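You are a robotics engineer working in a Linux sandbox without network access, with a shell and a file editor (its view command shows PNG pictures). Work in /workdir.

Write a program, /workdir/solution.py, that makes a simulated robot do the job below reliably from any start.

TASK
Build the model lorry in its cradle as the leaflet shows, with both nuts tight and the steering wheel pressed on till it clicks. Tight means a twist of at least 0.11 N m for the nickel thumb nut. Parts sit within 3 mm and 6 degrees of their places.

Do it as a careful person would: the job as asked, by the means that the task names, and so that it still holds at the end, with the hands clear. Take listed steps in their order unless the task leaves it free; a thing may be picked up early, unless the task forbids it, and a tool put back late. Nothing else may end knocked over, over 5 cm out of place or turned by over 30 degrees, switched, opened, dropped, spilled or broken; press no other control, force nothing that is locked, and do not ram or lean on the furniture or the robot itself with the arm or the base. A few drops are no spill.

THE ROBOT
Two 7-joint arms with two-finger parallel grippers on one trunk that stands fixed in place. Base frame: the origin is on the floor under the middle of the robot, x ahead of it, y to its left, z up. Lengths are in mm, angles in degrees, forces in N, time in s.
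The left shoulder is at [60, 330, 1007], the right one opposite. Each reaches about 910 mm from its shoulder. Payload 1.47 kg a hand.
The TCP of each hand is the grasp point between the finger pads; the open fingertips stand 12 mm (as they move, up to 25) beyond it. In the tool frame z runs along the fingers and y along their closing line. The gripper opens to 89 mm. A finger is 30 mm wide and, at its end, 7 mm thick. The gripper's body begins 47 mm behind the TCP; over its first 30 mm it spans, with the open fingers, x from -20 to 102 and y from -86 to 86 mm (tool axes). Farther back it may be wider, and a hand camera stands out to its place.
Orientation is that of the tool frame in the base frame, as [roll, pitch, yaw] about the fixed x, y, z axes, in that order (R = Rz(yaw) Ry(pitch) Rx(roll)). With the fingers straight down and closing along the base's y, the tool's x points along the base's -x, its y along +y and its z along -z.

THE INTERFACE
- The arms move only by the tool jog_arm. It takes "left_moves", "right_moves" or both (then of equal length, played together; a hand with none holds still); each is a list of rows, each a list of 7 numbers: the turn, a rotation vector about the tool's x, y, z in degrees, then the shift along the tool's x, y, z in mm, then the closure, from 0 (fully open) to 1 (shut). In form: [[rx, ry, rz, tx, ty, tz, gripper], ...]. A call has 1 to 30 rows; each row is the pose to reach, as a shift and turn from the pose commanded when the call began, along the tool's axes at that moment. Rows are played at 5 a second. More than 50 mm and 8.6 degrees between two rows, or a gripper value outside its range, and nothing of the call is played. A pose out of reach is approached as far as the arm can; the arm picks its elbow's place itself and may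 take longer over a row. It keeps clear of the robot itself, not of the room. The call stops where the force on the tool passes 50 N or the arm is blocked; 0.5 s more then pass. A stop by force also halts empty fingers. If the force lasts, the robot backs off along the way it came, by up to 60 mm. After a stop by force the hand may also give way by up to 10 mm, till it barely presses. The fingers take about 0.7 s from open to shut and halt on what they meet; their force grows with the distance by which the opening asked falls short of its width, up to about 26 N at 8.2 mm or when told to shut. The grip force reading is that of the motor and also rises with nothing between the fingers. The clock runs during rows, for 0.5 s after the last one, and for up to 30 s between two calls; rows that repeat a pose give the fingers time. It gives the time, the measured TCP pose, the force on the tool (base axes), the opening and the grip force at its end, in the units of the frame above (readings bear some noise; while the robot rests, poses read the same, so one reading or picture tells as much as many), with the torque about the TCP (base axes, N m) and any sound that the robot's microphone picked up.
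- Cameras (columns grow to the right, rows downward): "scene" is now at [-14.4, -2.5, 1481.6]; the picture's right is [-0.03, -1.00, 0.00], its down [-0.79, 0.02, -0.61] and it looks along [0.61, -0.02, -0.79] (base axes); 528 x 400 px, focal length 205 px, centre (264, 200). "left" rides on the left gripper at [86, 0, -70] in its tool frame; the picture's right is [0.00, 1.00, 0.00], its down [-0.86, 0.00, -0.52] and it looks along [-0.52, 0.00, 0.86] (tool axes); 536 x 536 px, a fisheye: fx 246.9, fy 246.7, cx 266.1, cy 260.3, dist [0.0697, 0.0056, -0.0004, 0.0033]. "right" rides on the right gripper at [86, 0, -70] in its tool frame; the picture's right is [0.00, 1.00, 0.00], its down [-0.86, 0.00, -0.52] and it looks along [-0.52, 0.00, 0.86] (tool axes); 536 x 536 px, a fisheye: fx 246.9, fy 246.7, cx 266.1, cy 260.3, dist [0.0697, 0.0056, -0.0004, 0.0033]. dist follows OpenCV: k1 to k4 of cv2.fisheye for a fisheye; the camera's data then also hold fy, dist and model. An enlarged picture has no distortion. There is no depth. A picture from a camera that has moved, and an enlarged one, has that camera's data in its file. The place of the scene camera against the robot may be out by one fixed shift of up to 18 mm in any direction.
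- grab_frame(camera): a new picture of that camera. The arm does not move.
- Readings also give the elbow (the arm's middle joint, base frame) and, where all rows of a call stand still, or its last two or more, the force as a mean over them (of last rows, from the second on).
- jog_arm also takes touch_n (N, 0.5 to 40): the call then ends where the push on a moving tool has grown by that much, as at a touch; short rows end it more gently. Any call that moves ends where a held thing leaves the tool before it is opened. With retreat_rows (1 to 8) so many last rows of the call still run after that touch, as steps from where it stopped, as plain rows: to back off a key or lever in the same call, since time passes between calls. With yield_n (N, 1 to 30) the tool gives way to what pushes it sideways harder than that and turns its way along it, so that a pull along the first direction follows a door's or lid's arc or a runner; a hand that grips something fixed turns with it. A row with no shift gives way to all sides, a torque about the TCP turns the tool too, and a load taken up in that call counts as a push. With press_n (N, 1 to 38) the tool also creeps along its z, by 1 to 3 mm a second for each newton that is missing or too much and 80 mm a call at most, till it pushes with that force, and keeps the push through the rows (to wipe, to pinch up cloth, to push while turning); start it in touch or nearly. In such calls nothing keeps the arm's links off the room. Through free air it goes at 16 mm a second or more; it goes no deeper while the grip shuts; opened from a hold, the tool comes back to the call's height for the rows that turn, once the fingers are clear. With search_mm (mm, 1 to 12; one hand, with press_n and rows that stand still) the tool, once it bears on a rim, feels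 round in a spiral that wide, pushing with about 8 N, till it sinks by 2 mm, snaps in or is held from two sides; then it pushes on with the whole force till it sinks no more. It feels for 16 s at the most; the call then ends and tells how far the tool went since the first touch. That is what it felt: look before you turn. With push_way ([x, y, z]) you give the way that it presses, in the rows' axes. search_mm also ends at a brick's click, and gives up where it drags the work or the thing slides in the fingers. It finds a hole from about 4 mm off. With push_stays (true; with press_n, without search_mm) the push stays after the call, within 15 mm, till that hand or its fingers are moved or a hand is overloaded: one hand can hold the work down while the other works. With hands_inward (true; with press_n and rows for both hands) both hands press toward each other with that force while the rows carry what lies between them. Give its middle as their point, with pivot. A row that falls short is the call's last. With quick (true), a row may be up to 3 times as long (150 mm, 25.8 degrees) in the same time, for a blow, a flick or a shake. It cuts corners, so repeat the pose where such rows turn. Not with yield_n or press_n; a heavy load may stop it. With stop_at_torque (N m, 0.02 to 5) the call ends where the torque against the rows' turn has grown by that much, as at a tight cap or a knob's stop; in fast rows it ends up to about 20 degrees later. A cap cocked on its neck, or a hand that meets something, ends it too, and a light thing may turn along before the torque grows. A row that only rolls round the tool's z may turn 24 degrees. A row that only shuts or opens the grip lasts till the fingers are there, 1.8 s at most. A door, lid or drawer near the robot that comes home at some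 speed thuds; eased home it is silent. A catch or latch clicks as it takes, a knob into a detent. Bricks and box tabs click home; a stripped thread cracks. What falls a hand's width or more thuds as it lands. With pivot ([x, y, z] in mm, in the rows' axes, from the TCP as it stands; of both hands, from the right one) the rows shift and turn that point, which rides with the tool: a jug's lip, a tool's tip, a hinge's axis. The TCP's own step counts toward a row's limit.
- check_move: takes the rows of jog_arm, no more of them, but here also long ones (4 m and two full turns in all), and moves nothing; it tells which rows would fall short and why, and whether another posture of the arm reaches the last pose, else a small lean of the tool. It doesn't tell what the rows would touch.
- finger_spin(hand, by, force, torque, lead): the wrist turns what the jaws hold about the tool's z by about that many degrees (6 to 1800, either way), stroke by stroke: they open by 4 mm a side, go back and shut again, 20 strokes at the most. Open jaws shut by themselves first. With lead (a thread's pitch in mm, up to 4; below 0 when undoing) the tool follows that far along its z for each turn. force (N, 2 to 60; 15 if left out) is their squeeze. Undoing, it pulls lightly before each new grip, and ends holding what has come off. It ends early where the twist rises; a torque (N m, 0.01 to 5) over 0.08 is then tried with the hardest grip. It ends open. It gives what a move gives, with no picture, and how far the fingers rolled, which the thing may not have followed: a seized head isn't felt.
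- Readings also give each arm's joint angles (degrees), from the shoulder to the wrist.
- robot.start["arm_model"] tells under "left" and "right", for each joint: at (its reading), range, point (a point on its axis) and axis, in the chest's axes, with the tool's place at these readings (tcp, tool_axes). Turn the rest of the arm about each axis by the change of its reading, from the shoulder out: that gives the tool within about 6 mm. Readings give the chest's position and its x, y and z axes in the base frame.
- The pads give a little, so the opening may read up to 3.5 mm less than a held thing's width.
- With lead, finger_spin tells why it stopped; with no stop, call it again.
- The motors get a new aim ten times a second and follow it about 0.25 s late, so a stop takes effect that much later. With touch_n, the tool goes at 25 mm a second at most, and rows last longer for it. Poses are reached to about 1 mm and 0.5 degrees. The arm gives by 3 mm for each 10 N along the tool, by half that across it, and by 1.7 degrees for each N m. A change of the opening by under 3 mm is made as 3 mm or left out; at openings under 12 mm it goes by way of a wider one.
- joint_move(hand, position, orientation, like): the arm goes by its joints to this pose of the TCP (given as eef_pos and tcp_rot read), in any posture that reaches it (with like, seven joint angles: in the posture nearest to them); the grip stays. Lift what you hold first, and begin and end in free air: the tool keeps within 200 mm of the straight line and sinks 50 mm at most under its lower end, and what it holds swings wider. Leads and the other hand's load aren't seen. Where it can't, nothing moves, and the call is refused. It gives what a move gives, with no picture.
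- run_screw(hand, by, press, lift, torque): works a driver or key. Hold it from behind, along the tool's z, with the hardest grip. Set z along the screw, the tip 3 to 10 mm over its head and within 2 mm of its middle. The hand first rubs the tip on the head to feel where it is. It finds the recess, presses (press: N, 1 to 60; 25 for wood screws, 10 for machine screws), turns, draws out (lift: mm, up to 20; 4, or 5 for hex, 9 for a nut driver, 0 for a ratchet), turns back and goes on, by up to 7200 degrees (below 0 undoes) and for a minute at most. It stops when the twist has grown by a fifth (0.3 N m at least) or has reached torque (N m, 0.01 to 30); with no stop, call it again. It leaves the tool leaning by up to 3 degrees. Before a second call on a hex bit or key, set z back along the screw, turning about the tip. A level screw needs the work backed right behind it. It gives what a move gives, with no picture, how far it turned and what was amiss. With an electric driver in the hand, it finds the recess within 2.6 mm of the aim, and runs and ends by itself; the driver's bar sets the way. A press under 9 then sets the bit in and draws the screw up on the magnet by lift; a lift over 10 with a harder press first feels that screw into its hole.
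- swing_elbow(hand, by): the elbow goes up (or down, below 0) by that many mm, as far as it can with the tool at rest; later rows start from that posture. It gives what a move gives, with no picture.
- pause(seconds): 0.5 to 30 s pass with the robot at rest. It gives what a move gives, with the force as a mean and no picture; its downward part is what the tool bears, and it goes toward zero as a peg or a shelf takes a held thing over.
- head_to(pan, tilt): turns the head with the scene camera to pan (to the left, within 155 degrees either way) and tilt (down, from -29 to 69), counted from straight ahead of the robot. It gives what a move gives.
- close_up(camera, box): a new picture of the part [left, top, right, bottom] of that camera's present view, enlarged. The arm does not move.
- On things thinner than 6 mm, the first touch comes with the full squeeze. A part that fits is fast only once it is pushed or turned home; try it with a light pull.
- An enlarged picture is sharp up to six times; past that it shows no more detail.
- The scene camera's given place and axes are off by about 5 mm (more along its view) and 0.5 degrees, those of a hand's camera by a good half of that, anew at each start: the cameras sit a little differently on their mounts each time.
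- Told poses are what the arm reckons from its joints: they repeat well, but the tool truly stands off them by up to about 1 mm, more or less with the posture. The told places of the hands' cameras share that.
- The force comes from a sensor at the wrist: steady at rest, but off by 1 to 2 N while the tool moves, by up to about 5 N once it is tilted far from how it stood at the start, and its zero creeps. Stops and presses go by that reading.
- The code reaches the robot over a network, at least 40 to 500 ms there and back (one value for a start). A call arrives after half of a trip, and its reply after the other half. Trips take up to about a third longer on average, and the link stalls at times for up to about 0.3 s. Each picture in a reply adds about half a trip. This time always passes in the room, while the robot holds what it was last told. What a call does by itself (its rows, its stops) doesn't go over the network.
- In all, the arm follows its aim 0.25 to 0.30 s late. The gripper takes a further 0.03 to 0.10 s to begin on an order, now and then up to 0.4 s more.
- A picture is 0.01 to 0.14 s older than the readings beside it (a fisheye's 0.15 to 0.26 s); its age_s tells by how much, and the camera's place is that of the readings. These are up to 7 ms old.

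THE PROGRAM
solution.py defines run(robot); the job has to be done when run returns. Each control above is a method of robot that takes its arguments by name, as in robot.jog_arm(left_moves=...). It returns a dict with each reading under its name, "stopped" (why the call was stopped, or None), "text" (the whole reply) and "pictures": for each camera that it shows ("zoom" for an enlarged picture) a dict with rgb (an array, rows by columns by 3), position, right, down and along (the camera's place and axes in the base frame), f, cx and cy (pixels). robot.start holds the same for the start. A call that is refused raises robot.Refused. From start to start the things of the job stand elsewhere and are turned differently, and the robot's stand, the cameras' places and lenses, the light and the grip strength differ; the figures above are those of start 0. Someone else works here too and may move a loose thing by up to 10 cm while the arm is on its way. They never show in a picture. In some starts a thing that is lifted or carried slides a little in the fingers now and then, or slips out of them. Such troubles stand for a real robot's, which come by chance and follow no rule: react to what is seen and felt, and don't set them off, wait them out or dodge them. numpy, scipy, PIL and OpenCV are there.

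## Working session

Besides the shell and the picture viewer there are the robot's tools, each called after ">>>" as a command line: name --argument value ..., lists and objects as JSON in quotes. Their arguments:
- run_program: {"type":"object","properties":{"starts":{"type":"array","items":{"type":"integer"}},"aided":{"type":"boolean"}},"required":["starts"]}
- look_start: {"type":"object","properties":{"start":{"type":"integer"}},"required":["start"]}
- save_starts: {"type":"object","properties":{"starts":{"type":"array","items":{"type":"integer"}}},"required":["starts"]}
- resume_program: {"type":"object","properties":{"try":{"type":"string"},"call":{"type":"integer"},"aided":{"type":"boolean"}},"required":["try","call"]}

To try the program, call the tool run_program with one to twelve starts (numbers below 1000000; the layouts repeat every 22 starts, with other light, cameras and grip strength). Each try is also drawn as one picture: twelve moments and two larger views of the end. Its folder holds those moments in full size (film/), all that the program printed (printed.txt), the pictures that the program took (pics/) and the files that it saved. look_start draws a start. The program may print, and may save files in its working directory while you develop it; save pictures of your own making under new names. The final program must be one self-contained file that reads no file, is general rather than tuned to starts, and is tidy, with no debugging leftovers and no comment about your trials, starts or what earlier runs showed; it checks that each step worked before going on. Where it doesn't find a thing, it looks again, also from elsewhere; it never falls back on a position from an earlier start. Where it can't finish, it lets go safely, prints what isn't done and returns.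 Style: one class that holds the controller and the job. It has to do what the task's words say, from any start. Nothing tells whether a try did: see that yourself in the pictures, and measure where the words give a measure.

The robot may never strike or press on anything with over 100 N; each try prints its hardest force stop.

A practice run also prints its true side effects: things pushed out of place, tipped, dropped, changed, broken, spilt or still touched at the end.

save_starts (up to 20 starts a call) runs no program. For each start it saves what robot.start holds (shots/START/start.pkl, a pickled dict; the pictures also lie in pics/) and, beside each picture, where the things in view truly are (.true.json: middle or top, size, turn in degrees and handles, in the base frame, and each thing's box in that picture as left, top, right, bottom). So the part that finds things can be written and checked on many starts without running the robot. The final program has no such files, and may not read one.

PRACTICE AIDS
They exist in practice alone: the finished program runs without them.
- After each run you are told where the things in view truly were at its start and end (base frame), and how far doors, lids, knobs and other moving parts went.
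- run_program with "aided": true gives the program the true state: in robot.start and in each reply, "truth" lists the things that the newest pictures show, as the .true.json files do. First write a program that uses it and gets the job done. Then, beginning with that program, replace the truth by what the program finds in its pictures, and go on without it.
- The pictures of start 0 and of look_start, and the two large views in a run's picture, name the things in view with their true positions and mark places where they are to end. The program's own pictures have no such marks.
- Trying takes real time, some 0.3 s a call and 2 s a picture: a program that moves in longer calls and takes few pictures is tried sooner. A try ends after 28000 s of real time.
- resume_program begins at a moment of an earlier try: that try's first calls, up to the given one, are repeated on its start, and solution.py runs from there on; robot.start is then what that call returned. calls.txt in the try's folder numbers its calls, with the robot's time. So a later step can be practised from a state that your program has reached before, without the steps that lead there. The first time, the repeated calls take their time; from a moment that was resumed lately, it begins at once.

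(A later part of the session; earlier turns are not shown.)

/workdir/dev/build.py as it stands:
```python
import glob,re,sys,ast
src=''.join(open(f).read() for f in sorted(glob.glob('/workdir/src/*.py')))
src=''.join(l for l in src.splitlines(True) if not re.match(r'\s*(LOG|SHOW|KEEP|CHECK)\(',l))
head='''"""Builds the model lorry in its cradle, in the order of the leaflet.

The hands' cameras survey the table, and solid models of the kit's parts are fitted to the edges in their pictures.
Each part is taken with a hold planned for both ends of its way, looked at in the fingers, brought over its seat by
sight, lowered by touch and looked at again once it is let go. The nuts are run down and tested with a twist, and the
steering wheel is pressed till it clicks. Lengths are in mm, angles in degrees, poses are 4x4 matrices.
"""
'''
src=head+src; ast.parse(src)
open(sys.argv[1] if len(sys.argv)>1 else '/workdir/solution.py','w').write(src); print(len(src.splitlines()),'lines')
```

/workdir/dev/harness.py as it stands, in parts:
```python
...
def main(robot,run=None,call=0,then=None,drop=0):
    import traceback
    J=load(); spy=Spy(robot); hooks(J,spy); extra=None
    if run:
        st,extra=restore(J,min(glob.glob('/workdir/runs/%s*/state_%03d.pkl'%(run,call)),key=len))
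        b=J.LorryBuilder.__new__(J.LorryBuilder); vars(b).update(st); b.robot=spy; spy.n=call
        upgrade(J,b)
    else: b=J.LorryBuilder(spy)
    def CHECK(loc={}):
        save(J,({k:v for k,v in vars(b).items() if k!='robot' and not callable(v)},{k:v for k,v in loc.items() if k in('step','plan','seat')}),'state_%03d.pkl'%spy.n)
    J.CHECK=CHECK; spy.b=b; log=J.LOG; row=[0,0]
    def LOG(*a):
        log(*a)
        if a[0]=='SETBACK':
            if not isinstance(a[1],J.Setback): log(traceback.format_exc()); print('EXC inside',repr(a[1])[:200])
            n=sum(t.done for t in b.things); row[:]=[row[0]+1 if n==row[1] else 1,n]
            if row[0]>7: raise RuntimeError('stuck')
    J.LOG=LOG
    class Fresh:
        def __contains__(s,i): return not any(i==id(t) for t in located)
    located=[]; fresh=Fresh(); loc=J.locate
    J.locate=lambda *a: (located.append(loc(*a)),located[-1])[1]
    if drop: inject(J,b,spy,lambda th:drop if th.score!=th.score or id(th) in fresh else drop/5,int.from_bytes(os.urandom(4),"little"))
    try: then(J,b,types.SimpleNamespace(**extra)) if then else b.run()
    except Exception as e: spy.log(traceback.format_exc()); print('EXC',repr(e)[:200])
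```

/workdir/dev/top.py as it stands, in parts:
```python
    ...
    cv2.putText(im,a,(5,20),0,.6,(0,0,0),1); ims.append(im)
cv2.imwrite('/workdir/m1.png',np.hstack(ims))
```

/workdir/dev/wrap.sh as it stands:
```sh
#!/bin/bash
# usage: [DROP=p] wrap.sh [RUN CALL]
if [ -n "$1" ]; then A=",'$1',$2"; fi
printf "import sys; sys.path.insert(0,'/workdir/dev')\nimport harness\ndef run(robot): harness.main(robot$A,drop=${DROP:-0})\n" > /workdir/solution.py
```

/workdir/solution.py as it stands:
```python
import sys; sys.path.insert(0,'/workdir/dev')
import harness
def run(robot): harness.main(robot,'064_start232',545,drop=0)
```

```bash
cd /workdir && grep -E "^(78[1-7]|81[5-8]|84[6-9]) " runs/065_start232/log.txt | cut -c1-200; echo; grep -E "^(67[6-9]|68[0-1]) " runs/061_start144/log.txt | cut -c1-200;echo; grep -B6 -m1 -A0 "^grasp" <(sed -n '/^56[0-9] /,$p' runs/064_start229/log.txt) | cut -c1-200; sed -n '/^def tip_of/,/^def hand_screen/p' src/4_plan.py
```

```text
781 871/2040 jog_a r 2  [531.1, -57.5, 808.2] [-179.1, -69.9, 34.8] w 64.9 F [-1.1, 0.5, -0.6] [-31, 78, 61, 142, -4, -69, -67]  
782 871/2042 jog_a r 5  [532.3, -58.2, 772.0] [-179.9, -70.4, 36.0] w 50.8 F [-1.2, 0.4, -0.2] [-30, 83, 55, 138, -11, -69, -67]  
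783 871/2043 jog_a r 2 {'touch_n': 3} [533.3, -59.2, 770.3] [179.3, -69.5, 36.8] w 50.8 F [-1.1, 0.8, -0.3] [-30, 82, 55, 138, -10, -68, -67]  
784 872/2045 jog_a r 12 {'touch_n': 1.5} [531.8, -58.4, 763.7] [-179.5, -69.7, 35.7] w 50.8 F [-1.0, 1.0, 0.0] [-30, 84, 55, 138, -11, -68, -68] stopped in row 9 (right hand): the force on the tool ch
785 873/2046 jog_a r 2  [532.0, -58.5, 764.6] [-179.5, -69.8, 35.7] w 30.9 F [-1.0, 0.3, 2.0] [-30, 84, 55, 138, -11, -68, -68] stopped in row 2 (right hand): the held thing left the tool; the comma 
786 873/2048 jog_a r 2  [532.1, -58.5, 764.6] [-179.5, -69.9, 35.7] w 50.8 F [-1.2, 0.7, -0.7] [-30, 84, 55, 138, -11, -68, -68]  
787 873/2048 jog_a r 2  [532.0, -58.4, 772.6] [-179.5, -69.8, 35.7] w 50.8 F [-1.1, 0.5, -0.6] [-30, 83, 56, 139, -10, -68, -68]  
815 898/2106 jog_a r 2 {'touch_n': 3} [529.0, -54.8, 770.0] [179.6, -69.9, 35.5] w 54.8 F [-1.1, 0.7, -0.2] [-26, 81, 53, 138, -10, -71, -63]  
816 899/2109 jog_a r 12 {'touch_n': 1.5} [527.9, -54.9, 763.8] [179.6, -69.9, 35.5] w 54.8 F [-0.9, 0.5, 0.0] [-26, 81, 53, 137, -11, -72, -63] stopped in row 8 (right hand): the force on the tool cha
817 900/2114 jog_a r 2  [527.7, -55.0, 764.6] [179.7, -70.0, 35.5] w 30.9 F [-1.0, 1.0, 2.1] [-26, 81, 53, 137, -11, -72, -63]  
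818 901/2116 jog_a r 2  [527.8, -54.9, 763.8] [179.7, -69.8, 35.5] w 55.6 F [-0.2, 0.3, 0.7] [-26, 81, 53, 137, -11, -71, -63]  
846 927/2174 jog_a r 5  [530.9, -46.9, 775.2] [-179.5, -60.0, 34.5] w 55.6 F [-0.9, 0.9, -0.5] [-14, 59, 46, 139, 4, -63, -44]  
847 927/2175 jog_a r 2 {'touch_n': 3} [530.7, -47.0, 772.5] [-179.5, -60.0, 34.5] w 55.6 F [-0.5, 0.7, -0.4] [-14, 59, 46, 139, 4, -63, -44]  
848 928/2178 jog_a r 12 {'touch_n': 1.5} [531.2, -46.8, 764.2] [-179.6, -60.0, 34.6] w 55.6 F [-0.8, 0.5, -0.1] [-13, 61, 45, 138, 3, -64, -44] stopped in row 12 (right hand): the force on the tool ch
849 928/2180 jog_a r 2  [531.4, -47.1, 765.2] [-179.9, -60.1, 34.8] w 42.0 F [-0.2, -0.1, 2.2] [-13, 61, 45, 138, 3, -64, -44]  

676 1094/1510 jog_a r 2  [529.9, -188.1, 807.3] [-180.0, -69.8, -44.6] w 64.8 F [1.8, -0.5, -1.8] [88, 42, -50, 128, -65, 44, 148]  
677 1094/1512 jog_a r 5  [529.8, -190.5, 771.0] [179.4, -69.9, -44.7] w 54.8 F [1.6, -0.6, -1.9] [85, 48, -46, 126, -63, 43, 151]  
678 1094/1513 jog_a r 2 {'touch_n': 3} [529.5, -190.5, 768.3] [179.4, -69.9, -44.2] w 54.8 F [1.6, -0.2, -1.7] [85, 48, -46, 126, -64, 42, 152]  
679 1095/1516 jog_a r 12 {'touch_n': 1.5} [529.3, -190.5, 763.1] [179.4, -69.8, -44.1] w 54.8 F [1.6, -0.5, -1.5] [84, 49, -46, 126, -64, 42, 152] stopped in row 8 (right hand): the force on the tool 
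680 1096/1517 jog_a r 2  [529.9, -190.1, 764.1] [179.7, -69.9, -44.3] w 30.8 F [2.0, 0.0, 1.2] [85, 49, -46, 126, -64, 42, 152]  
681 1096/1519 jog_a r 2  [529.6, -190.0, 763.3] [179.7, -69.8, -44.3] w 54.8 F [1.3, -0.9, -0.9] [84, 49, -46, 126, -64, 42, 152]  

plan end board ('right', 'c23.1 w41', 'tip', array([-0. , 11.7, 15.5]), array([-1.48, 50.  ,  0.  ]), array([-89.11, -40.  ,   0.  ]), 'goal 0 room 20.0')
590 987/1309 jog_a r 2  [353.7, -712.1, 812.9] [179.3, -50.2, -1.0] w 64.7 F [-0.9, -0.2, -0.2] [-67, 15, 0, 136, 88, 44, -141]  
591 987/1311 jog_a r 5  [355.5, -710.7, 776.8] [-179.6, -50.1, -1.8] w 55.0 F [-0.4, -0.6, 0.0] [-67, 21, 0, 134, 92, 44, -146]  
592 988/1313 jog_a r 2 {'touch_n': 3} [354.1, -712.3, 773.9] [179.4, -50.2, -1.1] w 55.0 F [-0.4, 0.0, 0.4] [-67, 21, 0, 134, 93, 44, -148]  
593 988/1316 jog_a r 12 {'touch_n': 1.5} [355.7, -710.6, 765.6] [-179.6, -50.1, -1.8] w 55.0 F [-0.3, -0.5, 0.5] [-67, 23, 0, 134, 94, 44, -148] stopped in row 11 (right hand): the force on the tool c
594 989/1317 jog_a r 2  [355.6, -711.2, 766.6] [-179.9, -50.2, -1.6] w 42.1 F [-0.8, -1.0, 2.4] [-67, 23, 0, 134, 94, 44, -149]  
grasp [ 0.24  0.37 -1.42] [-0.01 -0.2  -0.08] 42.1
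def tip_of(opening):
    """How far the fingertips stand beyond the TCP."""
    return np.interp(opening, (0, 8, 22, 36, 49, 62, 75, 89), (24.5, 25.4, 25.4, 24.7, 23.3, 21, 17.4, 12))


def opening_for(width):
    """The least opening with which the jaws pass a thing of that width."""
    return np.clip(width + 8, 13, FULL_OPENING)


def hand_boxes(inner, outer):
    """Boxes (x0, x1, y0, y1, z0, z1) round the hand's half on +y, for jaws between two openings. Fingers first."""
    tip = tip_of(inner)
    fingers = [(-15, 15, inner / 2, outer / 2 + thick, tip_of(outer) - high, tip - low)
               for low, high, thick in ((0, 17, 7), (17, 39, 11.5), (39, 50, 16), (50, 60, 30))]
    return np.array([*fingers, (-22, 22, 0, 68 + 0.23 * outer, -115, tip - 60), (-24, 108, 0, 28, -120, -44),
                     (-46, 46, 0, 55, -170, -70), (-55, 55, 0, 55, -310, -170)])


def hand_screen(opening):
```

```bash
cd /workdir && DROP=0 dev/wrap.sh 064_start225 165
```

```text
(no output)
```

>>> resume_program --try "064_start225" --call 165 --aided true

```text
start 225: the program ran to its end; ended at 1084 s after 422 calls; force stops 0; side effects: none; picture: runs/066_start225/film.png
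truly, at the start (base frame, mm): wheel set middle [411.0, -92.0, 759.0], turned -84.0 degrees; wheel set middle [281.0, -92.0, 759.0], turned -97.0 degrees; wheel set middle [315.0, -186.0, 759.0], turned -67.0 degrees; lorry chassis middle [298.0, -337.0, 767.0], turned -90.0 degrees; brass radiator middle [237.0, -159.0, 757.0], turned 176.0 degrees; teal bonnet middle [558.0, -267.0, 755.0], turned -38.0 degrees; red seat middle [231.0, -348.0, 753.0], turned 135.0 degrees; cream cab middle [578.0, -78.0, 769.0], turned -141.0 degrees; teal cab roof middle [523.0, -192.0, 747.0], turned -92.0 degrees; load bed middle [324.0, -583.0, 753.0], turned -118.0 degrees; side board middle [426.0, -591.0, 758.0], turned -72.0 degrees; side board middle [461.0, -580.0, 758.0], turned -72.0 degrees; end board middle [495.0, -568.0, 758.0], turned -72.0 degrees; end board middle [529.0, -557.0, 758.0], turned -72.0 degrees; steering wheel middle [365.0, -33.0, 744.0], turned -117.0 degrees; nickel thumb nut middle [384.0, -717.0, 745.0], turned 180.0 degrees
truly, at the end (base frame, mm): wheel set middle [432.0, -380.0, 769.0], turned -90.0 degrees; wheel set middle [432.0, -286.0, 769.0], turned -90.0 degrees; wheel set middle [432.0, -423.0, 769.0], turned -90.0 degrees; lorry chassis middle [433.0, -354.0, 789.0], turned -90.0 degrees; brass radiator middle [433.0, -259.0, 802.0], turned -90.0 degrees; teal bonnet middle [433.0, -284.0, 800.0], turned 90.0 degrees; red seat middle [433.0, -335.0, 798.0], turned -90.0 degrees; cream cab middle [433.0, -325.0, 808.0], turned -90.0 degrees; teal cab roof middle [433.0, -326.0, 838.0], turned -90.0 degrees; load bed middle [432.0, -402.0, 798.0], turned 90.0 degrees; side board middle [407.0, -401.0, 809.0], turned -90.0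 degrees; side board middle [459.0, -401.0, 809.0], turned -90.0 degrees; end board middle [433.0, -349.0, 809.0], turned 0.0 degrees; end board middle [432.0, -453.0, 809.0], turned 0.0 degrees; steering wheel middle [433.0, -316.0, 812.0], turned -118.0 degrees; nickel thumb nut middle [432.0, -428.0, 800.0], turned -150.0 degrees
The lorry is built.
```

```bash
cd /workdir && python3 dev/build.py && wc solution.py && python3 -m pyflakes solution.py 2>&1 | head; awk 'length>120' solution.py | head -5
```

```text
2392 lines
  2392  15603 127141 solution.py
python3.13: No module named pyflakes
```

>>> run_program --starts '[5000,5001,5002,5003,5004,5005,5006,5007,5008,5009,5010,5011]'

```text
start 5000: the program ran to its end; ended at 1076 s after 590 calls; force stops 0; side effects: none; picture: runs/067_start5000/film.png
truly, at the start (base frame, mm): wheel set middle [490.0, 214.0, 759.0], turned 95.0 degrees; wheel set middle [577.0, 287.0, 759.0], turned -13.0 degrees; wheel set middle [502.0, 43.0, 759.0], turned -49.0 degrees; lorry chassis middle [703.0, 88.0, 768.0], turned -56.0 degrees; brass radiator middle [594.0, 176.0, 757.0], turned -72.0 degrees; teal bonnet middle [540.0, -169.0, 755.0], turned -50.0 degrees; red seat middle [665.0, 282.0, 753.0], turned 41.0 degrees; cream cab middle [734.0, 245.0, 769.0], turned 155.0 degrees; teal cab roof middle [827.0, 262.0, 747.0], turned -23.0 degrees; load bed middle [532.0, -324.0, 753.0], turned -138.0 degrees; side board middle [631.0, -206.0, 758.0], turned -96.0 degrees; side board middle [667.0, -209.0, 758.0], turned -96.0 degrees; end board middle [703.0, -213.0, 758.0], turned -96.0 degrees; end board middle [739.0, -217.0, 758.0], turned -96.0 degrees; steering wheel middle [718.0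, -98.0, 744.0], turned 37.0 degrees; nickel thumb nut middle [809.0, -69.0, 745.0], turned -119.0 degrees
truly, at the end (base frame, mm): wheel set middle [633.0, -31.0, 769.0], turned 90.0 degrees; wheel set middle [633.0, 63.0, 769.0], turned -90.0 degrees; wheel set middle [633.0, -74.0, 769.0], turned -90.0 degrees; lorry chassis middle [633.0, -5.0, 789.0], turned -90.0 degrees; brass radiator middle [633.0, 90.0, 802.0], turned -89.0 degrees; teal bonnet middle [633.0, 64.0, 800.0], turned -90.0 degrees; red seat middle [633.0, 14.0, 798.0], turned -90.0 degrees; cream cab middle [634.0, 25.0, 808.0], turned 90.0 degrees; teal cab roof middle [634.0, 25.0, 838.0], turned -89.0 degrees; load bed middle [634.0, -53.0, 798.0], turned -89.0 degrees; side board middle [660.0, -52.0, 809.0], turned 92.0 degrees; side board middle [607.0, -53.0, 809.0], turned -89.0 degrees; end board middle [635.0, -106.0, 809.0], turned 1.0 degrees; end board middle [633.0, -2.0, 809.0], turned -179.0 degrees; steering wheel middle [633.0, 33.0, 812.0], turned 159.0 degrees; nickel thumb nut middle [634.0, -79.0, 800.0], turned -43.0 degrees
Setback: the roof is not where it was.
The lorry is built.

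start 5001: the program ran to its end; ended at 1006 s after 591 calls; force stops 0; side effects: none; picture: runs/067_start5001/film.png
truly, at the start (base frame, mm): wheel set middle [353.0, 255.0, 759.0], turned 128.0 degrees; wheel set middle [306.0, 188.0, 759.0], turned -129.0 degrees; wheel set middle [491.0, 334.0, 759.0], turned -63.0 degrees; lorry chassis middle [518.0, 41.0, 767.0], turned -46.0 degrees; brass radiator middle [495.0, 127.0, 757.0], turned -135.0 degrees; teal bonnet middle [455.0, 189.0, 755.0], turned -41.0 degrees; red seat middle [395.0, 165.0, 753.0], turned -96.0 degrees; cream cab middle [623.0, 307.0, 769.0], turned -172.0 degrees; teal cab roof middle [769.0, 189.0, 747.0], turned -52.0 degrees; load bed middle [698.0, -134.0, 753.0], turned -8.0 degrees; side board middle [789.0, -1.0, 758.0], turned -44.0 degrees; side board middle [814.0, 25.0, 758.0], turned -44.0 degrees; end board middle [839.0, 51.0, 758.0], turned -44.0 degrees; end board middle [863.0, 77.0, 758.0], turned -44.0 degrees; steering wheel middle [528.0, 222.0, 744.0], turned -168.0 degrees; nickel thumb nut middle [529.0, -57.0, 745.0], turned 92.0 degrees
truly, at the end (base frame, mm): wheel set middle [646.0, 107.0, 769.0], turned 135.0 degrees; wheel set middle [676.0, 76.0, 769.0], turned -45.0 degrees; wheel set middle [579.0, 173.0, 769.0], turned -45.0 degrees; lorry chassis middle [628.0, 125.0, 789.0], turned -45.0 degrees; brass radiator middle [560.0, 191.0, 802.0], turned -45.0 degrees; teal bonnet middle [578.0, 174.0, 800.0], turned -45.0 degrees; red seat middle [614.0, 138.0, 798.0], turned -45.0 degrees; cream cab middle [606.0, 146.0, 808.0], turned 135.0 degrees; teal cab roof middle [605.0, 145.0, 838.0], turned 135.0 degrees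; load bed middle [661.0, 91.0, 798.0], turned -44.0 degrees; side board middle [643.0, 73.0, 809.0], turned -44.0 degrees; side board middle [679.0, 110.0, 809.0], turned -44.0 degrees; end board middle [698.0, 55.0, 809.0], turned 46.0 degrees; end board middle [624.0, 127.0, 809.0], turned 46.0 degrees; steering wheel middle [601.0, 152.0, 812.0], turned 11.0 degrees; nickel thumb nut middle [643.0, 109.0, 800.0], turned -148.0 degrees
The lorry is built.

start 5002: the program ran to its end; ended at 1221 s after 612 calls; force stops 0; side effects: none; picture: runs/067_start5002/film.png
truly, at the start (base frame, mm): wheel set middle [326.0, 271.0, 759.0], turned -119.0 degrees; wheel set middle [771.0, 276.0, 759.0], turned 124.0 degrees; wheel set middle [601.0, 199.0, 759.0], turned 95.0 degrees; lorry chassis middle [330.0, -21.0, 767.0], turned -102.0 degrees; brass radiator middle [373.0, 144.0, 757.0], turned 4.0 degrees; teal bonnet middle [469.0, 209.0, 755.0], turned 16.0 degrees; red seat middle [602.0, 109.0, 753.0], turned -87.0 degrees; cream cab middle [620.0, -10.0, 769.0], turned 71.0 degrees; teal cab roof middle [479.0, 290.0, 747.0], turned 162.0 degrees; load bed middle [354.0, -246.0, 753.0], turned -164.0 degrees; side board middle [482.0, -187.0, 758.0], turned -91.0 degrees; side board middle [518.0, -188.0, 758.0], turned -91.0 degrees; end board middle [554.0, -189.0, 758.0], turned -91.0 degrees; end board middle [590.0, -190.0, 758.0], turned -91.0 degrees; steering wheel middle [312.0, 177.0, 744.0], turned 77.0 degrees; nickel thumb nut middle [482.0, -95.0, 745.0], turned 57.0 degrees
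truly, at the end (base frame, mm): wheel set middle [483.0, 112.0, 769.0], turned 90.0 degrees; wheel set middle [482.0, 18.0, 769.0], turned 90.0 degrees; wheel set middle [482.0, -25.0, 769.0], turned -90.0 degrees; lorry chassis middle [483.0, 44.0, 789.0], turned -91.0 degrees; brass radiator middle [484.0, 139.0, 802.0], turned -90.0 degrees; teal bonnet middle [484.0, 114.0, 800.0], turned -90.0 degrees; red seat middle [483.0, 63.0, 798.0], turned -91.0 degrees; cream cab middle [483.0, 74.0, 808.0], turned -91.0 degrees; teal cab roof middle [484.0, 74.0, 838.0], turned 89.0 degrees; load bed middle [482.0, -4.0, 798.0], turned -90.0 degrees; side board middle [456.0, -3.0, 809.0], turned -90.0 degrees; side board middle [508.0, -4.0, 809.0], turned -90.0 degrees; end board middle [482.0, 48.0, 809.0], turned -180.0 degrees; end board middle [482.0, -56.0, 809.0], turned 180.0 degrees; steering wheel middle [483.0, 82.0, 811.0], turned 77.0 degrees; nickel thumb nut middle [481.0, -30.0, 800.0], turned 174.0 degrees
Setback: the wheel set is not where it was.
The lorry is built.

start 5003: the program ran to its end; ended at 953 s after 550 calls; force stops 0; side effects: none; picture: runs/067_start5003/film.png
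truly, at the start (base frame, mm): wheel set middle [329.0, -51.0, 759.0], turned -93.0 degrees; wheel set middle [264.0, -189.0, 759.0], turned 4.0 degrees; wheel set middle [529.0, -299.0, 759.0], turned -94.0 degrees; lorry chassis middle [307.0, -411.0, 767.0], turned 45.0 degrees; brass radiator middle [306.0, -251.0, 757.0], turned 96.0 degrees; teal bonnet middle [373.0, -152.0, 755.0], turned -87.0 degrees; red seat middle [508.0, -174.0, 753.0], turned 113.0 degrees; cream cab middle [584.0, -104.0, 769.0], turned 130.0 degrees; teal cab roof middle [517.0, -378.0, 747.0], turned 174.0 degrees; load bed middle [287.0, -608.0, 753.0], turned 53.0 degrees; side board middle [415.0, -573.0, 758.0], turned -90.0 degrees; side board middle [451.0, -573.0, 758.0], turned -90.0 degrees; end board middle [487.0, -573.0, 758.0], turned -90.0 degrees; end board middle [523.0, -573.0, 758.0], turned -90.0 degrees; steering wheel middle [548.0, -482.0, 744.0], turned -124.0 degrees; nickel thumb nut middle [573.0, -676.0, 745.0], turned 71.0 degrees
truly, at the end (base frame, mm): wheel set middle [433.0, -381.0, 769.0], turned -90.0 degrees; wheel set middle [432.0, -425.0, 769.0], turned -90.0 degrees; wheel set middle [432.0, -288.0, 769.0], turned -90.0 degrees; lorry chassis middle [432.0, -356.0, 789.0], turned -90.0 degrees; brass radiator middle [431.0, -260.0, 802.0], turned 90.0 degrees; teal bonnet middle [431.0, -285.0, 800.0], turned 90.0 degrees; red seat middle [432.0, -336.0, 798.0], turned -90.0 degrees; cream cab middle [432.0, -326.0, 808.0], turned -90.0 degrees; teal cab roof middle [431.0, -326.0, 838.0], turned -90.0 degrees; load bed middle [433.0, -404.0, 798.0], turned 91.0 degrees; side board middle [407.0, -404.0, 809.0], turned -89.0 degrees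; side board middle [459.0, -403.0, 809.0], turned -89.0 degrees; end board middle [433.0, -455.0, 809.0], turned 1.0 degrees; end board middle [432.0, -351.0, 809.0], turned -179.0 degrees; steering wheel middle [432.0, -318.0, 812.0], turned 40.0 degrees; nickel thumb nut middle [433.0, -430.0, 800.0], turned -137.0 degrees
The lorry is built.

start 5004: the program ran to its end; ended at 944 s after 559 calls; force stops 0; side effects: none; picture: runs/067_start5004/film.png
truly, at the start (base frame, mm): wheel set middle [310.0, -19.0, 759.0], turned -130.0 degrees; wheel set middle [322.0, -94.0, 759.0], turned -85.0 degrees; wheel set middle [302.0, -236.0, 759.0], turned -90.0 degrees; lorry chassis middle [287.0, -381.0, 767.0], turned -109.0 degrees; brass radiator middle [522.0, -74.0, 757.0], turned -143.0 degrees; teal bonnet middle [467.0, -145.0, 755.0], turned 57.0 degrees; red seat middle [424.0, -42.0, 753.0], turned 87.0 degrees; cream cab middle [562.0, -380.0, 769.0], turned -178.0 degrees; teal cab roof middle [537.0, -258.0, 747.0], turned 89.0 degrees; load bed middle [295.0, -659.0, 753.0], turned 166.0 degrees; side board middle [445.0, -576.0, 758.0], turned -78.0 degrees; side board middle [480.0, -569.0, 758.0], turned -78.0 degrees; end board middle [515.0, -561.0, 758.0], turned -78.0 degrees; end board middle [551.0, -554.0, 758.0], turned -78.0 degrees; steering wheel middle [250.0, -98.0, 744.0], turned -47.0 degrees; nickel thumb nut middle [570.0, -317.0, 745.0], turned -18.0 degrees
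truly, at the end (base frame, mm): wheel set middle [433.0, -330.0, 769.0], turned -90.0 degrees; wheel set middle [433.0, -236.0, 769.0], turned -90.0 degrees; wheel set middle [432.0, -373.0, 769.0], turned -90.0 degrees; lorry chassis middle [433.0, -303.0, 789.0], turned -90.0 degrees; brass radiator middle [434.0, -208.0, 802.0], turned -90.0 degrees; teal bonnet middle [434.0, -233.0, 800.0], turned -90.0 degrees; red seat middle [433.0, -284.0, 798.0], turned -90.0 degrees; cream cab middle [433.0, -274.0, 808.0], turned -90.0 degrees; teal cab roof middle [433.0, -273.0, 838.0], turned 90.0 degrees; load bed middle [433.0, -351.0, 798.0], turned -89.0 degrees; side board middle [459.0, -351.0, 809.0], turned -89.0 degrees; side board middle [407.0, -351.0, 809.0], turned -89.0 degrees; end board middle [434.0, -403.0, 809.0], turned 1.0 degrees; end board middle [432.0, -299.0, 809.0], turned 1.0 degrees; steering wheel middle [433.0, -265.0, 812.0], turned -47.0 degrees; nickel thumb nut middle [433.0, -377.0, 800.0], turned 132.0 degrees
The lorry is built.

start 5005: the program ran to its end; ended at 1589 s after 743 calls; force stops 0; side effects: none; picture: runs/067_start5005/film.png
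truly, at the start (base frame, mm): wheel set middle [464.0, -105.0, 759.0], turned 47.0 degrees; wheel set middle [415.0, -259.0, 759.0], turned -102.0 degrees; wheel set middle [334.0, -481.0, 759.0], turned -167.0 degrees; lorry chassis middle [402.0, -405.0, 767.0], turned -90.0 degrees; brass radiator middle [656.0, -123.0, 757.0], turned -107.0 degrees; teal bonnet middle [662.0, -186.0, 755.0], turned 149.0 degrees; red seat middle [451.0, -497.0, 753.0], turned -173.0 degrees; cream cab middle [562.0, -187.0, 769.0], turned 45.0 degrees; teal cab roof middle [363.0, -165.0, 747.0], turned -107.0 degrees; load bed middle [406.0, -598.0, 753.0], turned 15.0 degrees; side board middle [537.0, -693.0, 758.0], turned -79.0 degrees; side board middle [572.0, -686.0, 758.0], turned -79.0 degrees; end board middle [608.0, -679.0, 758.0], turned -79.0 degrees; end board middle [643.0, -672.0, 758.0], turned -79.0 degrees; steering wheel middle [619.0, -471.0, 744.0], turned 16.0 degrees; nickel thumb nut middle [614.0, -517.0, 745.0], turned 136.0 degrees
truly, at the end (base frame, mm): wheel set middle [533.0, -336.0, 769.0], turned 90.0 degrees; wheel set middle [533.0, -473.0, 769.0], turned -90.0 degrees; wheel set middle [533.0, -430.0, 769.0], turned -90.0 degrees; lorry chassis middle [534.0, -404.0, 789.0], turned -90.0 degrees; brass radiator middle [533.0, -309.0, 802.0], turned 90.0 degrees; teal bonnet middle [534.0, -334.0, 800.0], turned -90.0 degrees; red seat middle [534.0, -385.0, 798.0], turned -90.0 degrees; cream cab middle [533.0, -374.0, 808.0], turned 91.0 degrees; teal cab roof middle [534.0, -375.0, 838.0], turned -89.0 degrees; load bed middle [534.0, -452.0, 798.0], turned 90.0 degrees; side board middle [560.0, -451.0, 809.0], turned -90.0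 degrees; side board middle [508.0, -452.0, 809.0], turned 90.0 degrees; end board middle [534.0, -399.0, 809.0], turned -180.0 degrees; end board middle [534.0, -504.0, 809.0], turned 0.0 degrees; steering wheel middle [534.0, -366.0, 812.0], turned 106.0 degrees; nickel thumb nut middle [534.0, -478.0, 800.0], turned -179.0 degrees
Setback: the wheel set is not where it was.
Setback: the load bed slipped out of the fingers.
Setback: the cab slipped out of the fingers.
The lorry is built.

start 5006: the program ran to its end; ended at 1188 s after 699 calls; force stops 0; side effects: none; picture: runs/067_start5006/film.png
truly, at the start (base frame, mm): wheel set middle [360.0, 33.0, 759.0], turned -158.0 degrees; wheel set middle [495.0, 72.0, 759.0], turned -42.0 degrees; wheel set middle [433.0, 89.0, 759.0], turned -130.0 degrees; lorry chassis middle [486.0, -80.0, 767.0], turned -45.0 degrees; brass radiator middle [584.0, -79.0, 757.0], turned -67.0 degrees; teal bonnet middle [726.0, 56.0, 755.0], turned 63.0 degrees; red seat middle [606.0, 179.0, 753.0], turned 33.0 degrees; cream cab middle [578.0, 333.0, 769.0], turned 102.0 degrees; teal cab roof middle [542.0, 218.0, 747.0], turned -131.0 degrees; load bed middle [734.0, -256.0, 753.0], turned -71.0 degrees; side board middle [782.0, -149.0, 758.0], turned -47.0 degrees; side board middle [808.0, -124.0, 758.0], turned -47.0 degrees; end board middle [835.0, -99.0, 758.0], turned -47.0 degrees; end board middle [861.0, -75.0, 758.0], turned -47.0 degrees; steering wheel middle [676.0, 140.0, 744.0], turned -20.0 degrees; nickel thumb nut middle [641.0, -133.0, 745.0], turned 142.0 degrees
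truly, at the end (base frame, mm): wheel set middle [647.0, -35.0, 769.0], turned -45.0 degrees; wheel set middle [677.0, -66.0, 769.0], turned -45.0 degrees; wheel set middle [580.0, 31.0, 769.0], turned -45.0 degrees; lorry chassis middle [629.0, -17.0, 789.0], turned -45.0 degrees; brass radiator middle [561.0, 50.0, 802.0], turned 135.0 degrees; teal bonnet middle [579.0, 33.0, 800.0], turned 135.0 degrees; red seat middle [616.0, -3.0, 798.0], turned -45.0 degrees; cream cab middle [609.0, 4.0, 808.0], turned -45.0 degrees; teal cab roof middle [609.0, 3.0, 838.0], turned -45.0 degrees; load bed middle [663.0, -51.0, 798.0], turned -44.0 degrees; side board middle [681.0, -32.0, 809.0], turned -44.0 degrees; side board middle [645.0, -69.0, 809.0], turned -44.0 degrees; end board middle [629.0, -18.0, 808.0], turned -134.0 degrees; end board middle [701.0, -86.0, 809.0], turned -134.0 degrees; steering wheel middle [602.0, 10.0, 812.0], turned 56.0 degrees; nickel thumb nut middle [681.0, -69.0, 800.0], turned -174.0 degrees
The lorry is built.

start 5007: the program ran to its end; ended at 1318 s after 660 calls; force stops 0; side effects: none; picture: runs/067_start5007/film.png
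truly, at the start (base frame, mm): wheel set middle [488.0, -102.0, 759.0], turned 1.0 degrees; wheel set middle [272.0, -120.0, 759.0], turned -88.0 degrees; wheel set middle [529.0, -337.0, 759.0], turned -165.0 degrees; lorry chassis middle [288.0, -378.0, 767.0], turned 68.0 degrees; brass radiator middle [430.0, -188.0, 757.0], turned -33.0 degrees; teal bonnet middle [363.0, -88.0, 755.0], turned -106.0 degrees; red seat middle [488.0, -192.0, 753.0], turned -30.0 degrees; cream cab middle [622.0, -71.0, 769.0], turned -8.0 degrees; teal cab roof middle [305.0, -198.0, 747.0], turned 41.0 degrees; load bed middle [343.0, -565.0, 753.0], turned 77.0 degrees; side board middle [434.0, -574.0, 758.0], turned -93.0 degrees; side board middle [470.0, -577.0, 758.0], turned -93.0 degrees; end board middle [506.0, -579.0, 758.0], turned -93.0 degrees; end board middle [542.0, -581.0, 758.0], turned -93.0 degrees; steering wheel middle [553.0, -213.0, 744.0], turned -7.0 degrees; nickel thumb nut middle [597.0, -589.0, 745.0], turned -18.0 degrees
truly, at the end (base frame, mm): wheel set middle [432.0, -287.0, 769.0], turned 90.0 degrees; wheel set middle [432.0, -381.0, 769.0], turned -90.0 degrees; wheel set middle [432.0, -424.0, 769.0], turned -90.0 degrees; lorry chassis middle [432.0, -355.0, 789.0], turned -91.0 degrees; brass radiator middle [433.0, -260.0, 802.0], turned -91.0 degrees; teal bonnet middle [433.0, -285.0, 800.0], turned 89.0 degrees; red seat middle [433.0, -336.0, 798.0], turned -90.0 degrees; cream cab middle [433.0, -326.0, 808.0], turned -90.0 degrees; teal cab roof middle [434.0, -326.0, 838.0], turned 90.0 degrees; load bed middle [432.0, -403.0, 798.0], turned 90.0 degrees; side board middle [406.0, -403.0, 809.0], turned -90.0 degrees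; side board middle [458.0, -403.0, 809.0], turned -90.0 degrees; end board middle [432.0, -351.0, 809.0], turned -180.0 degrees; end board middle [432.0, -455.0, 809.0], turned -179.0 degrees; steering wheel middle [433.0, -317.0, 812.0], turned 127.0 degrees; nickel thumb nut middle [432.0, -377.0, 800.0], turned 61.0 degrees
Setback: the nut slipped out of the fingers.
Setback: the seat slipped out of the fingers.
Setback: the radiator slipped out of the fingers.
The lorry is built.

start 5008: the program ran to its end; ended at 1322 s after 792 calls; force stops 0; side effects: none; picture: runs/067_start5008/film.png
truly, at the start (base frame, mm): wheel set middle [309.0, -120.0, 759.0], turned -96.0 degrees; wheel set middle [439.0, -184.0, 759.0], turned 119.0 degrees; wheel set middle [270.0, -208.0, 759.0], turned -83.0 degrees; lorry chassis middle [320.0, -363.0, 767.0], turned -87.0 degrees; brass radiator middle [595.0, -185.0, 757.0], turned 94.0 degrees; teal bonnet middle [534.0, -266.0, 755.0], turned 153.0 degrees; red seat middle [363.0, -194.0, 753.0], turned 54.0 degrees; cream cab middle [392.0, -71.0, 769.0], turned 7.0 degrees; teal cab roof middle [533.0, -373.0, 747.0], turned -42.0 degrees; load bed middle [345.0, -618.0, 753.0], turned 103.0 degrees; side board middle [451.0, -572.0, 758.0], turned -69.0 degrees; side board middle [485.0, -559.0, 758.0], turned -69.0 degrees; end board middle [518.0, -546.0, 758.0], turned -69.0 degrees; end board middle [552.0, -533.0, 758.0], turned -69.0 degrees; steering wheel middle [562.0, -59.0, 744.0], turned -176.0 degrees; nickel thumb nut middle [333.0, -500.0, 745.0], turned 101.0 degrees
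truly, at the end (base frame, mm): wheel set middle [432.0, -286.0, 769.0], turned -90.0 degrees; wheel set middle [432.0, -380.0, 769.0], turned 90.0 degrees; wheel set middle [432.0, -423.0, 769.0], turned -90.0 degrees; lorry chassis middle [432.0, -353.0, 789.0], turned -91.0 degrees; brass radiator middle [434.0, -259.0, 802.0], turned 89.0 degrees; teal bonnet middle [433.0, -283.0, 800.0], turned 90.0 degrees; red seat middle [433.0, -335.0, 798.0], turned -90.0 degrees; cream cab middle [433.0, -325.0, 808.0], turned -90.0 degrees; teal cab roof middle [433.0, -325.0, 838.0], turned 90.0 degrees; load bed middle [432.0, -401.0, 798.0], turned -89.0 degrees; side board middle [406.0, -401.0, 809.0], turned -89.0 degrees; side board middle [458.0, -401.0, 809.0], turned -89.0 degrees; end board middle [432.0, -453.0, 809.0], turned 1.0 degrees; end board middle [431.0, -349.0, 809.0], turned 0.0 degrees; steering wheel middle [433.0, -315.0, 812.0], turned -10.0 degrees; nickel thumb nut middle [432.0, -375.0, 800.0], turned -108.0 degrees
The lorry is built.

start 5009: the program ran to its end; ended at 1045 s after 529 calls; force stops 0; side effects: none; picture: runs/067_start5009/film.png
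truly, at the start (base frame, mm): wheel set middle [360.0, 145.0, 759.0], turned -16.0 degrees; wheel set middle [291.0, 273.0, 759.0], turned 95.0 degrees; wheel set middle [370.0, -102.0, 759.0], turned 22.0 degrees; lorry chassis middle [280.0, 3.0, 767.0], turned -83.0 degrees; brass radiator middle [528.0, 190.0, 757.0], turned -17.0 degrees; teal bonnet middle [456.0, 267.0, 755.0], turned 176.0 degrees; red seat middle [531.0, 251.0, 753.0], turned 162.0 degrees; cream cab middle [479.0, 171.0, 769.0], turned -174.0 degrees; teal cab roof middle [544.0, -72.0, 747.0], turned 5.0 degrees; load bed middle [318.0, -227.0, 753.0], turned 15.0 degrees; side board middle [416.0, -225.0, 758.0], turned -88.0 degrees; side board middle [452.0, -224.0, 758.0], turned -88.0 degrees; end board middle [488.0, -222.0, 758.0], turned -88.0 degrees; end board middle [524.0, -221.0, 758.0], turned -88.0 degrees; steering wheel middle [566.0, 96.0, 744.0], turned -61.0 degrees; nickel thumb nut middle [614.0, -277.0, 745.0], turned 58.0 degrees
truly, at the end (base frame, mm): wheel set middle [433.0, 64.0, 769.0], turned -90.0 degrees; wheel set middle [433.0, -30.0, 769.0], turned 90.0 degrees; wheel set middle [432.0, -73.0, 769.0], turned 90.0 degrees; lorry chassis middle [432.0, -4.0, 789.0], turned -90.0 degrees; brass radiator middle [433.0, 91.0, 802.0], turned 90.0 degrees; teal bonnet middle [433.0, 66.0, 800.0], turned 90.0 degrees; red seat middle [432.0, 15.0, 798.0], turned -90.0 degrees; cream cab middle [433.0, 25.0, 808.0], turned 89.0 degrees; teal cab roof middle [433.0, 26.0, 838.0], turned -91.0 degrees; load bed middle [432.0, -52.0, 798.0], turned 91.0 degrees; side board middle [406.0, -52.0, 809.0], turned -89.0 degrees; side board middle [458.0, -52.0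, 809.0], turned 90.0 degrees; end board middle [432.0, 1.0, 809.0], turned 1.0 degrees; end board middle [433.0, -104.0, 809.0], turned -179.0 degrees; steering wheel middle [432.0, 34.0, 812.0], turned 119.0 degrees; nickel thumb nut middle [432.0, -78.0, 800.0], turned -60.0 degrees
The lorry is built.

start 5010: the program ran to its end; ended at 1476 s after 778 calls; force stops 0; side effects: none; picture: runs/067_start5010/film.png
truly, at the start (base frame, mm): wheel set middle [342.0, 120.0, 759.0], turned -104.0 degrees; wheel set middle [341.0, 265.0, 759.0], turned 133.0 degrees; wheel set middle [567.0, 290.0, 759.0], turned 1.0 degrees; lorry chassis middle [563.0, -43.0, 767.0], turned -47.0 degrees; brass radiator middle [415.0, 18.0, 757.0], turned -122.0 degrees; teal bonnet middle [666.0, 184.0, 755.0], turned 168.0 degrees; red seat middle [442.0, 131.0, 753.0], turned 121.0 degrees; cream cab middle [541.0, 434.0, 769.0], turned -118.0 degrees; teal cab roof middle [413.0, 230.0, 747.0], turned -88.0 degrees; load bed middle [709.0, -196.0, 753.0], turned -38.0 degrees; side board middle [795.0, -101.0, 758.0], turned -17.0 degrees; side board middle [806.0, -66.0, 758.0], turned -17.0 degrees; end board middle [817.0, -32.0, 758.0], turned -17.0 degrees; end board middle [828.0, 2.0, 758.0], turned -17.0 degrees; steering wheel middle [503.0, 230.0, 744.0], turned 77.0 degrees; nickel thumb nut middle [590.0, -196.0, 745.0], turned -156.0 degrees
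truly, at the end (base frame, mm): wheel set middle [544.0, 137.0, 769.0], turned 135.0 degrees; wheel set middle [610.0, 71.0, 769.0], turned 135.0 degrees; wheel set middle [641.0, 40.0, 769.0], turned -45.0 degrees; lorry chassis middle [592.0, 89.0, 789.0], turned -46.0 degrees; brass radiator middle [526.0, 157.0, 802.0], turned 134.0 degrees; teal bonnet middle [544.0, 139.0, 800.0], turned 134.0 degrees; red seat middle [579.0, 102.0, 798.0], turned -46.0 degrees; cream cab middle [572.0, 110.0, 808.0], turned 134.0 degrees; teal cab roof middle [573.0, 110.0, 838.0], turned -46.0 degrees; load bed middle [626.0, 54.0, 798.0], turned 134.0 degrees; side board middle [607.0, 36.0, 809.0], turned -46.0 degrees; side board middle [645.0, 72.0, 809.0], turned -46.0 degrees; end board middle [590.0, 92.0, 809.0], turned 44.0 degrees; end board middle [661.0, 17.0, 809.0], turned 44.0 degrees; steering wheel middle [566.0, 116.0, 812.0], turned 61.0 degrees; nickel thumb nut middle [608.0, 73.0, 800.0], turned -39.0 degrees
Setback: the side board slipped out of the fingers.
Setback: the radiator slipped out of the fingers.
The lorry is built.

start 5011: the program ran to its end; ended at 1125 s after 620 calls; force stops 0; side effects: none; picture: runs/067_start5011/film.png
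truly, at the start (base frame, mm): wheel set middle [531.0, 126.0, 759.0], turned 31.0 degrees; wheel set middle [307.0, 15.0, 759.0], turned -149.0 degrees; wheel set middle [348.0, -96.0, 759.0], turned 46.0 degrees; lorry chassis middle [501.0, -163.0, 767.0], turned -77.0 degrees; brass radiator middle [539.0, 189.0, 757.0], turned 47.0 degrees; teal bonnet middle [531.0, 296.0, 755.0], turned -111.0 degrees; red seat middle [469.0, 168.0, 753.0], turned 29.0 degrees; cream cab middle [393.0, 46.0, 769.0], turned -21.0 degrees; teal cab roof middle [715.0, 5.0, 747.0], turned 174.0 degrees; load bed middle [766.0, -400.0, 753.0], turned -110.0 degrees; side board middle [774.0, -203.0, 758.0], turned -40.0 degrees; side board middle [797.0, -175.0, 758.0], turned -40.0 degrees; end board middle [820.0, -147.0, 758.0], turned -40.0 degrees; end board middle [843.0, -120.0, 758.0], turned -40.0 degrees; steering wheel middle [633.0, 105.0, 744.0], turned 72.0 degrees; nickel thumb nut middle [697.0, -325.0, 745.0], turned -148.0 degrees
truly, at the end (base frame, mm): wheel set middle [641.0, -101.0, 769.0], turned -45.0 degrees; wheel set middle [611.0, -70.0, 769.0], turned 134.0 degrees; wheel set middle [545.0, -3.0, 769.0], turned 135.0 degrees; lorry chassis middle [593.0, -51.0, 789.0], turned -45.0 degrees; brass radiator middle [527.0, 17.0, 802.0], turned 135.0 degrees; teal bonnet middle [544.0, -1.0, 800.0], turned 135.0 degrees; red seat middle [580.0, -37.0, 798.0], turned -45.0 degrees; cream cab middle [573.0, -30.0, 808.0], turned -45.0 degrees; teal cab roof middle [573.0, -29.0, 838.0], turned 135.0 degrees; load bed middle [627.0, -85.0, 798.0], turned -44.0 degrees; side board middle [645.0, -66.0, 809.0], turned -44.0 degrees; side board middle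 [608.0, -103.0, 809.0], turned -44.0 degrees; end board middle [665.0, -121.0, 809.0], turned 46.0 degrees; end board middle [589.0, -49.0, 809.0], turned -135.0 degrees; steering wheel middle [566.0, -24.0, 812.0], turned 118.0 degrees; nickel thumb nut middle [609.0, -67.0, 800.0], turned -171.0 degrees
Setback: the wheel set is not where it was.
Setback: the nut slipped out of the fingers.
Setback: the cab slipped out of the fingers.
The lorry is built.
```

```bash
cd /workdir && cp solution.py dev/fallback_067.py; ls runs/067_start5006 runs/067_start5006/film; ls runs/067_start5006/pics | wc -l; ls runs/067_start5006/pics | tail -4; awk '{print $4}' runs/067_start5006/calls.txt | sort | uniq -c
```

```text
runs/067_start5006:
calls.txt
film
film.png
pics
printed.txt
solution.py

runs/067_start5006/film:
00_0s.png
01_41s.png
02_76s.png
03_113s.png
04_190s.png
05_269s.png
06_419s.png
07_578s.png
08_753s.png
09_880s.png
10_1033s.png
11_1188s.png
240
748_zoom.json
748_zoom.png
753_zoom.json
753_zoom.png
    111 close_up
      6 grab_frame
    580 jog_arm
      1 joint_move
      1 swing_elbow
```

View /workdir/runs/067_start5006/film.png

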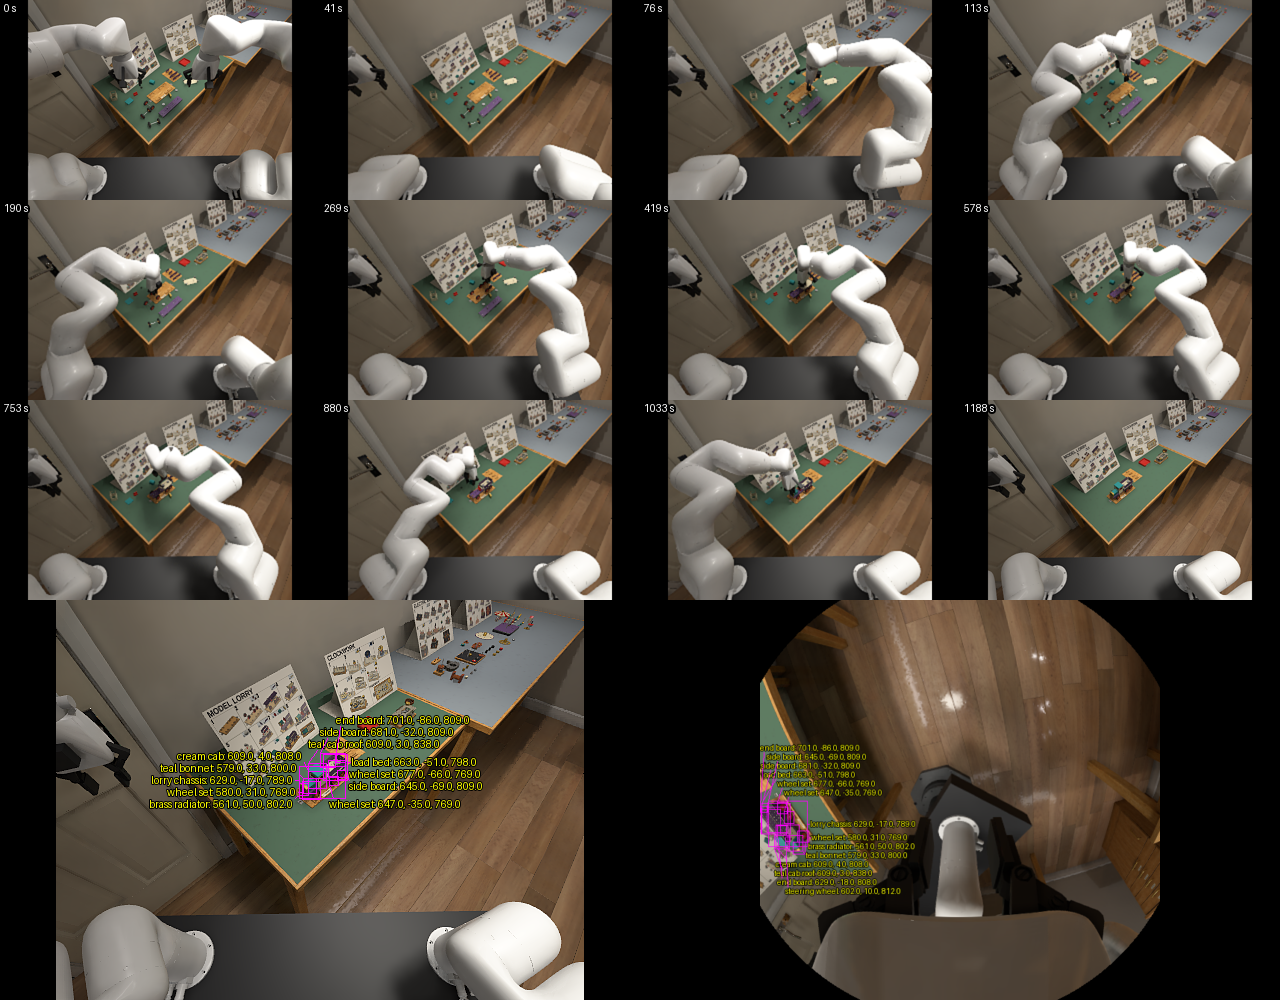

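```bash
cd /workdir && cat > dev/zooms.py <<'E'
import sys,glob,cv2,numpy as np
# zooms.py RUN SIZE FROM TO [STEP] : contact sheet of the enlarged pictures
run=min(glob.glob('/workdir/runs/%s*'%sys.argv[1]),key=len); s=int(sys.argv[2]); lo,hi=int(sys.argv[3]),int(sys.argv[4])
fs=[f for f in sorted(glob.glob(run+'/pics/*_zoom.png')) if lo<=int(f.split('/')[-1].split('_')[0])<=hi][::int(sys.argv[5]) if len(sys.argv)>5 else 1]
t=[cv2.putText(cv2.resize(cv2.imread(f),(s,s),interpolation=cv2.INTER_AREA),f.split('/')[-1][:-9],(3,14),0,0.5,(0,255,255),1) for f in fs]
c=1400//s; t+=[np.zeros_like(t[0])]*(-len(t)%c)
cv2.imwrite('/workdir/m1.png',np.vstack([np.hstack(t[i:i+c]) for i in range(0,len(t),c)]))
E
python3 dev/zooms.py 067_start5006 200 350 620
```

```text
(no output)
```

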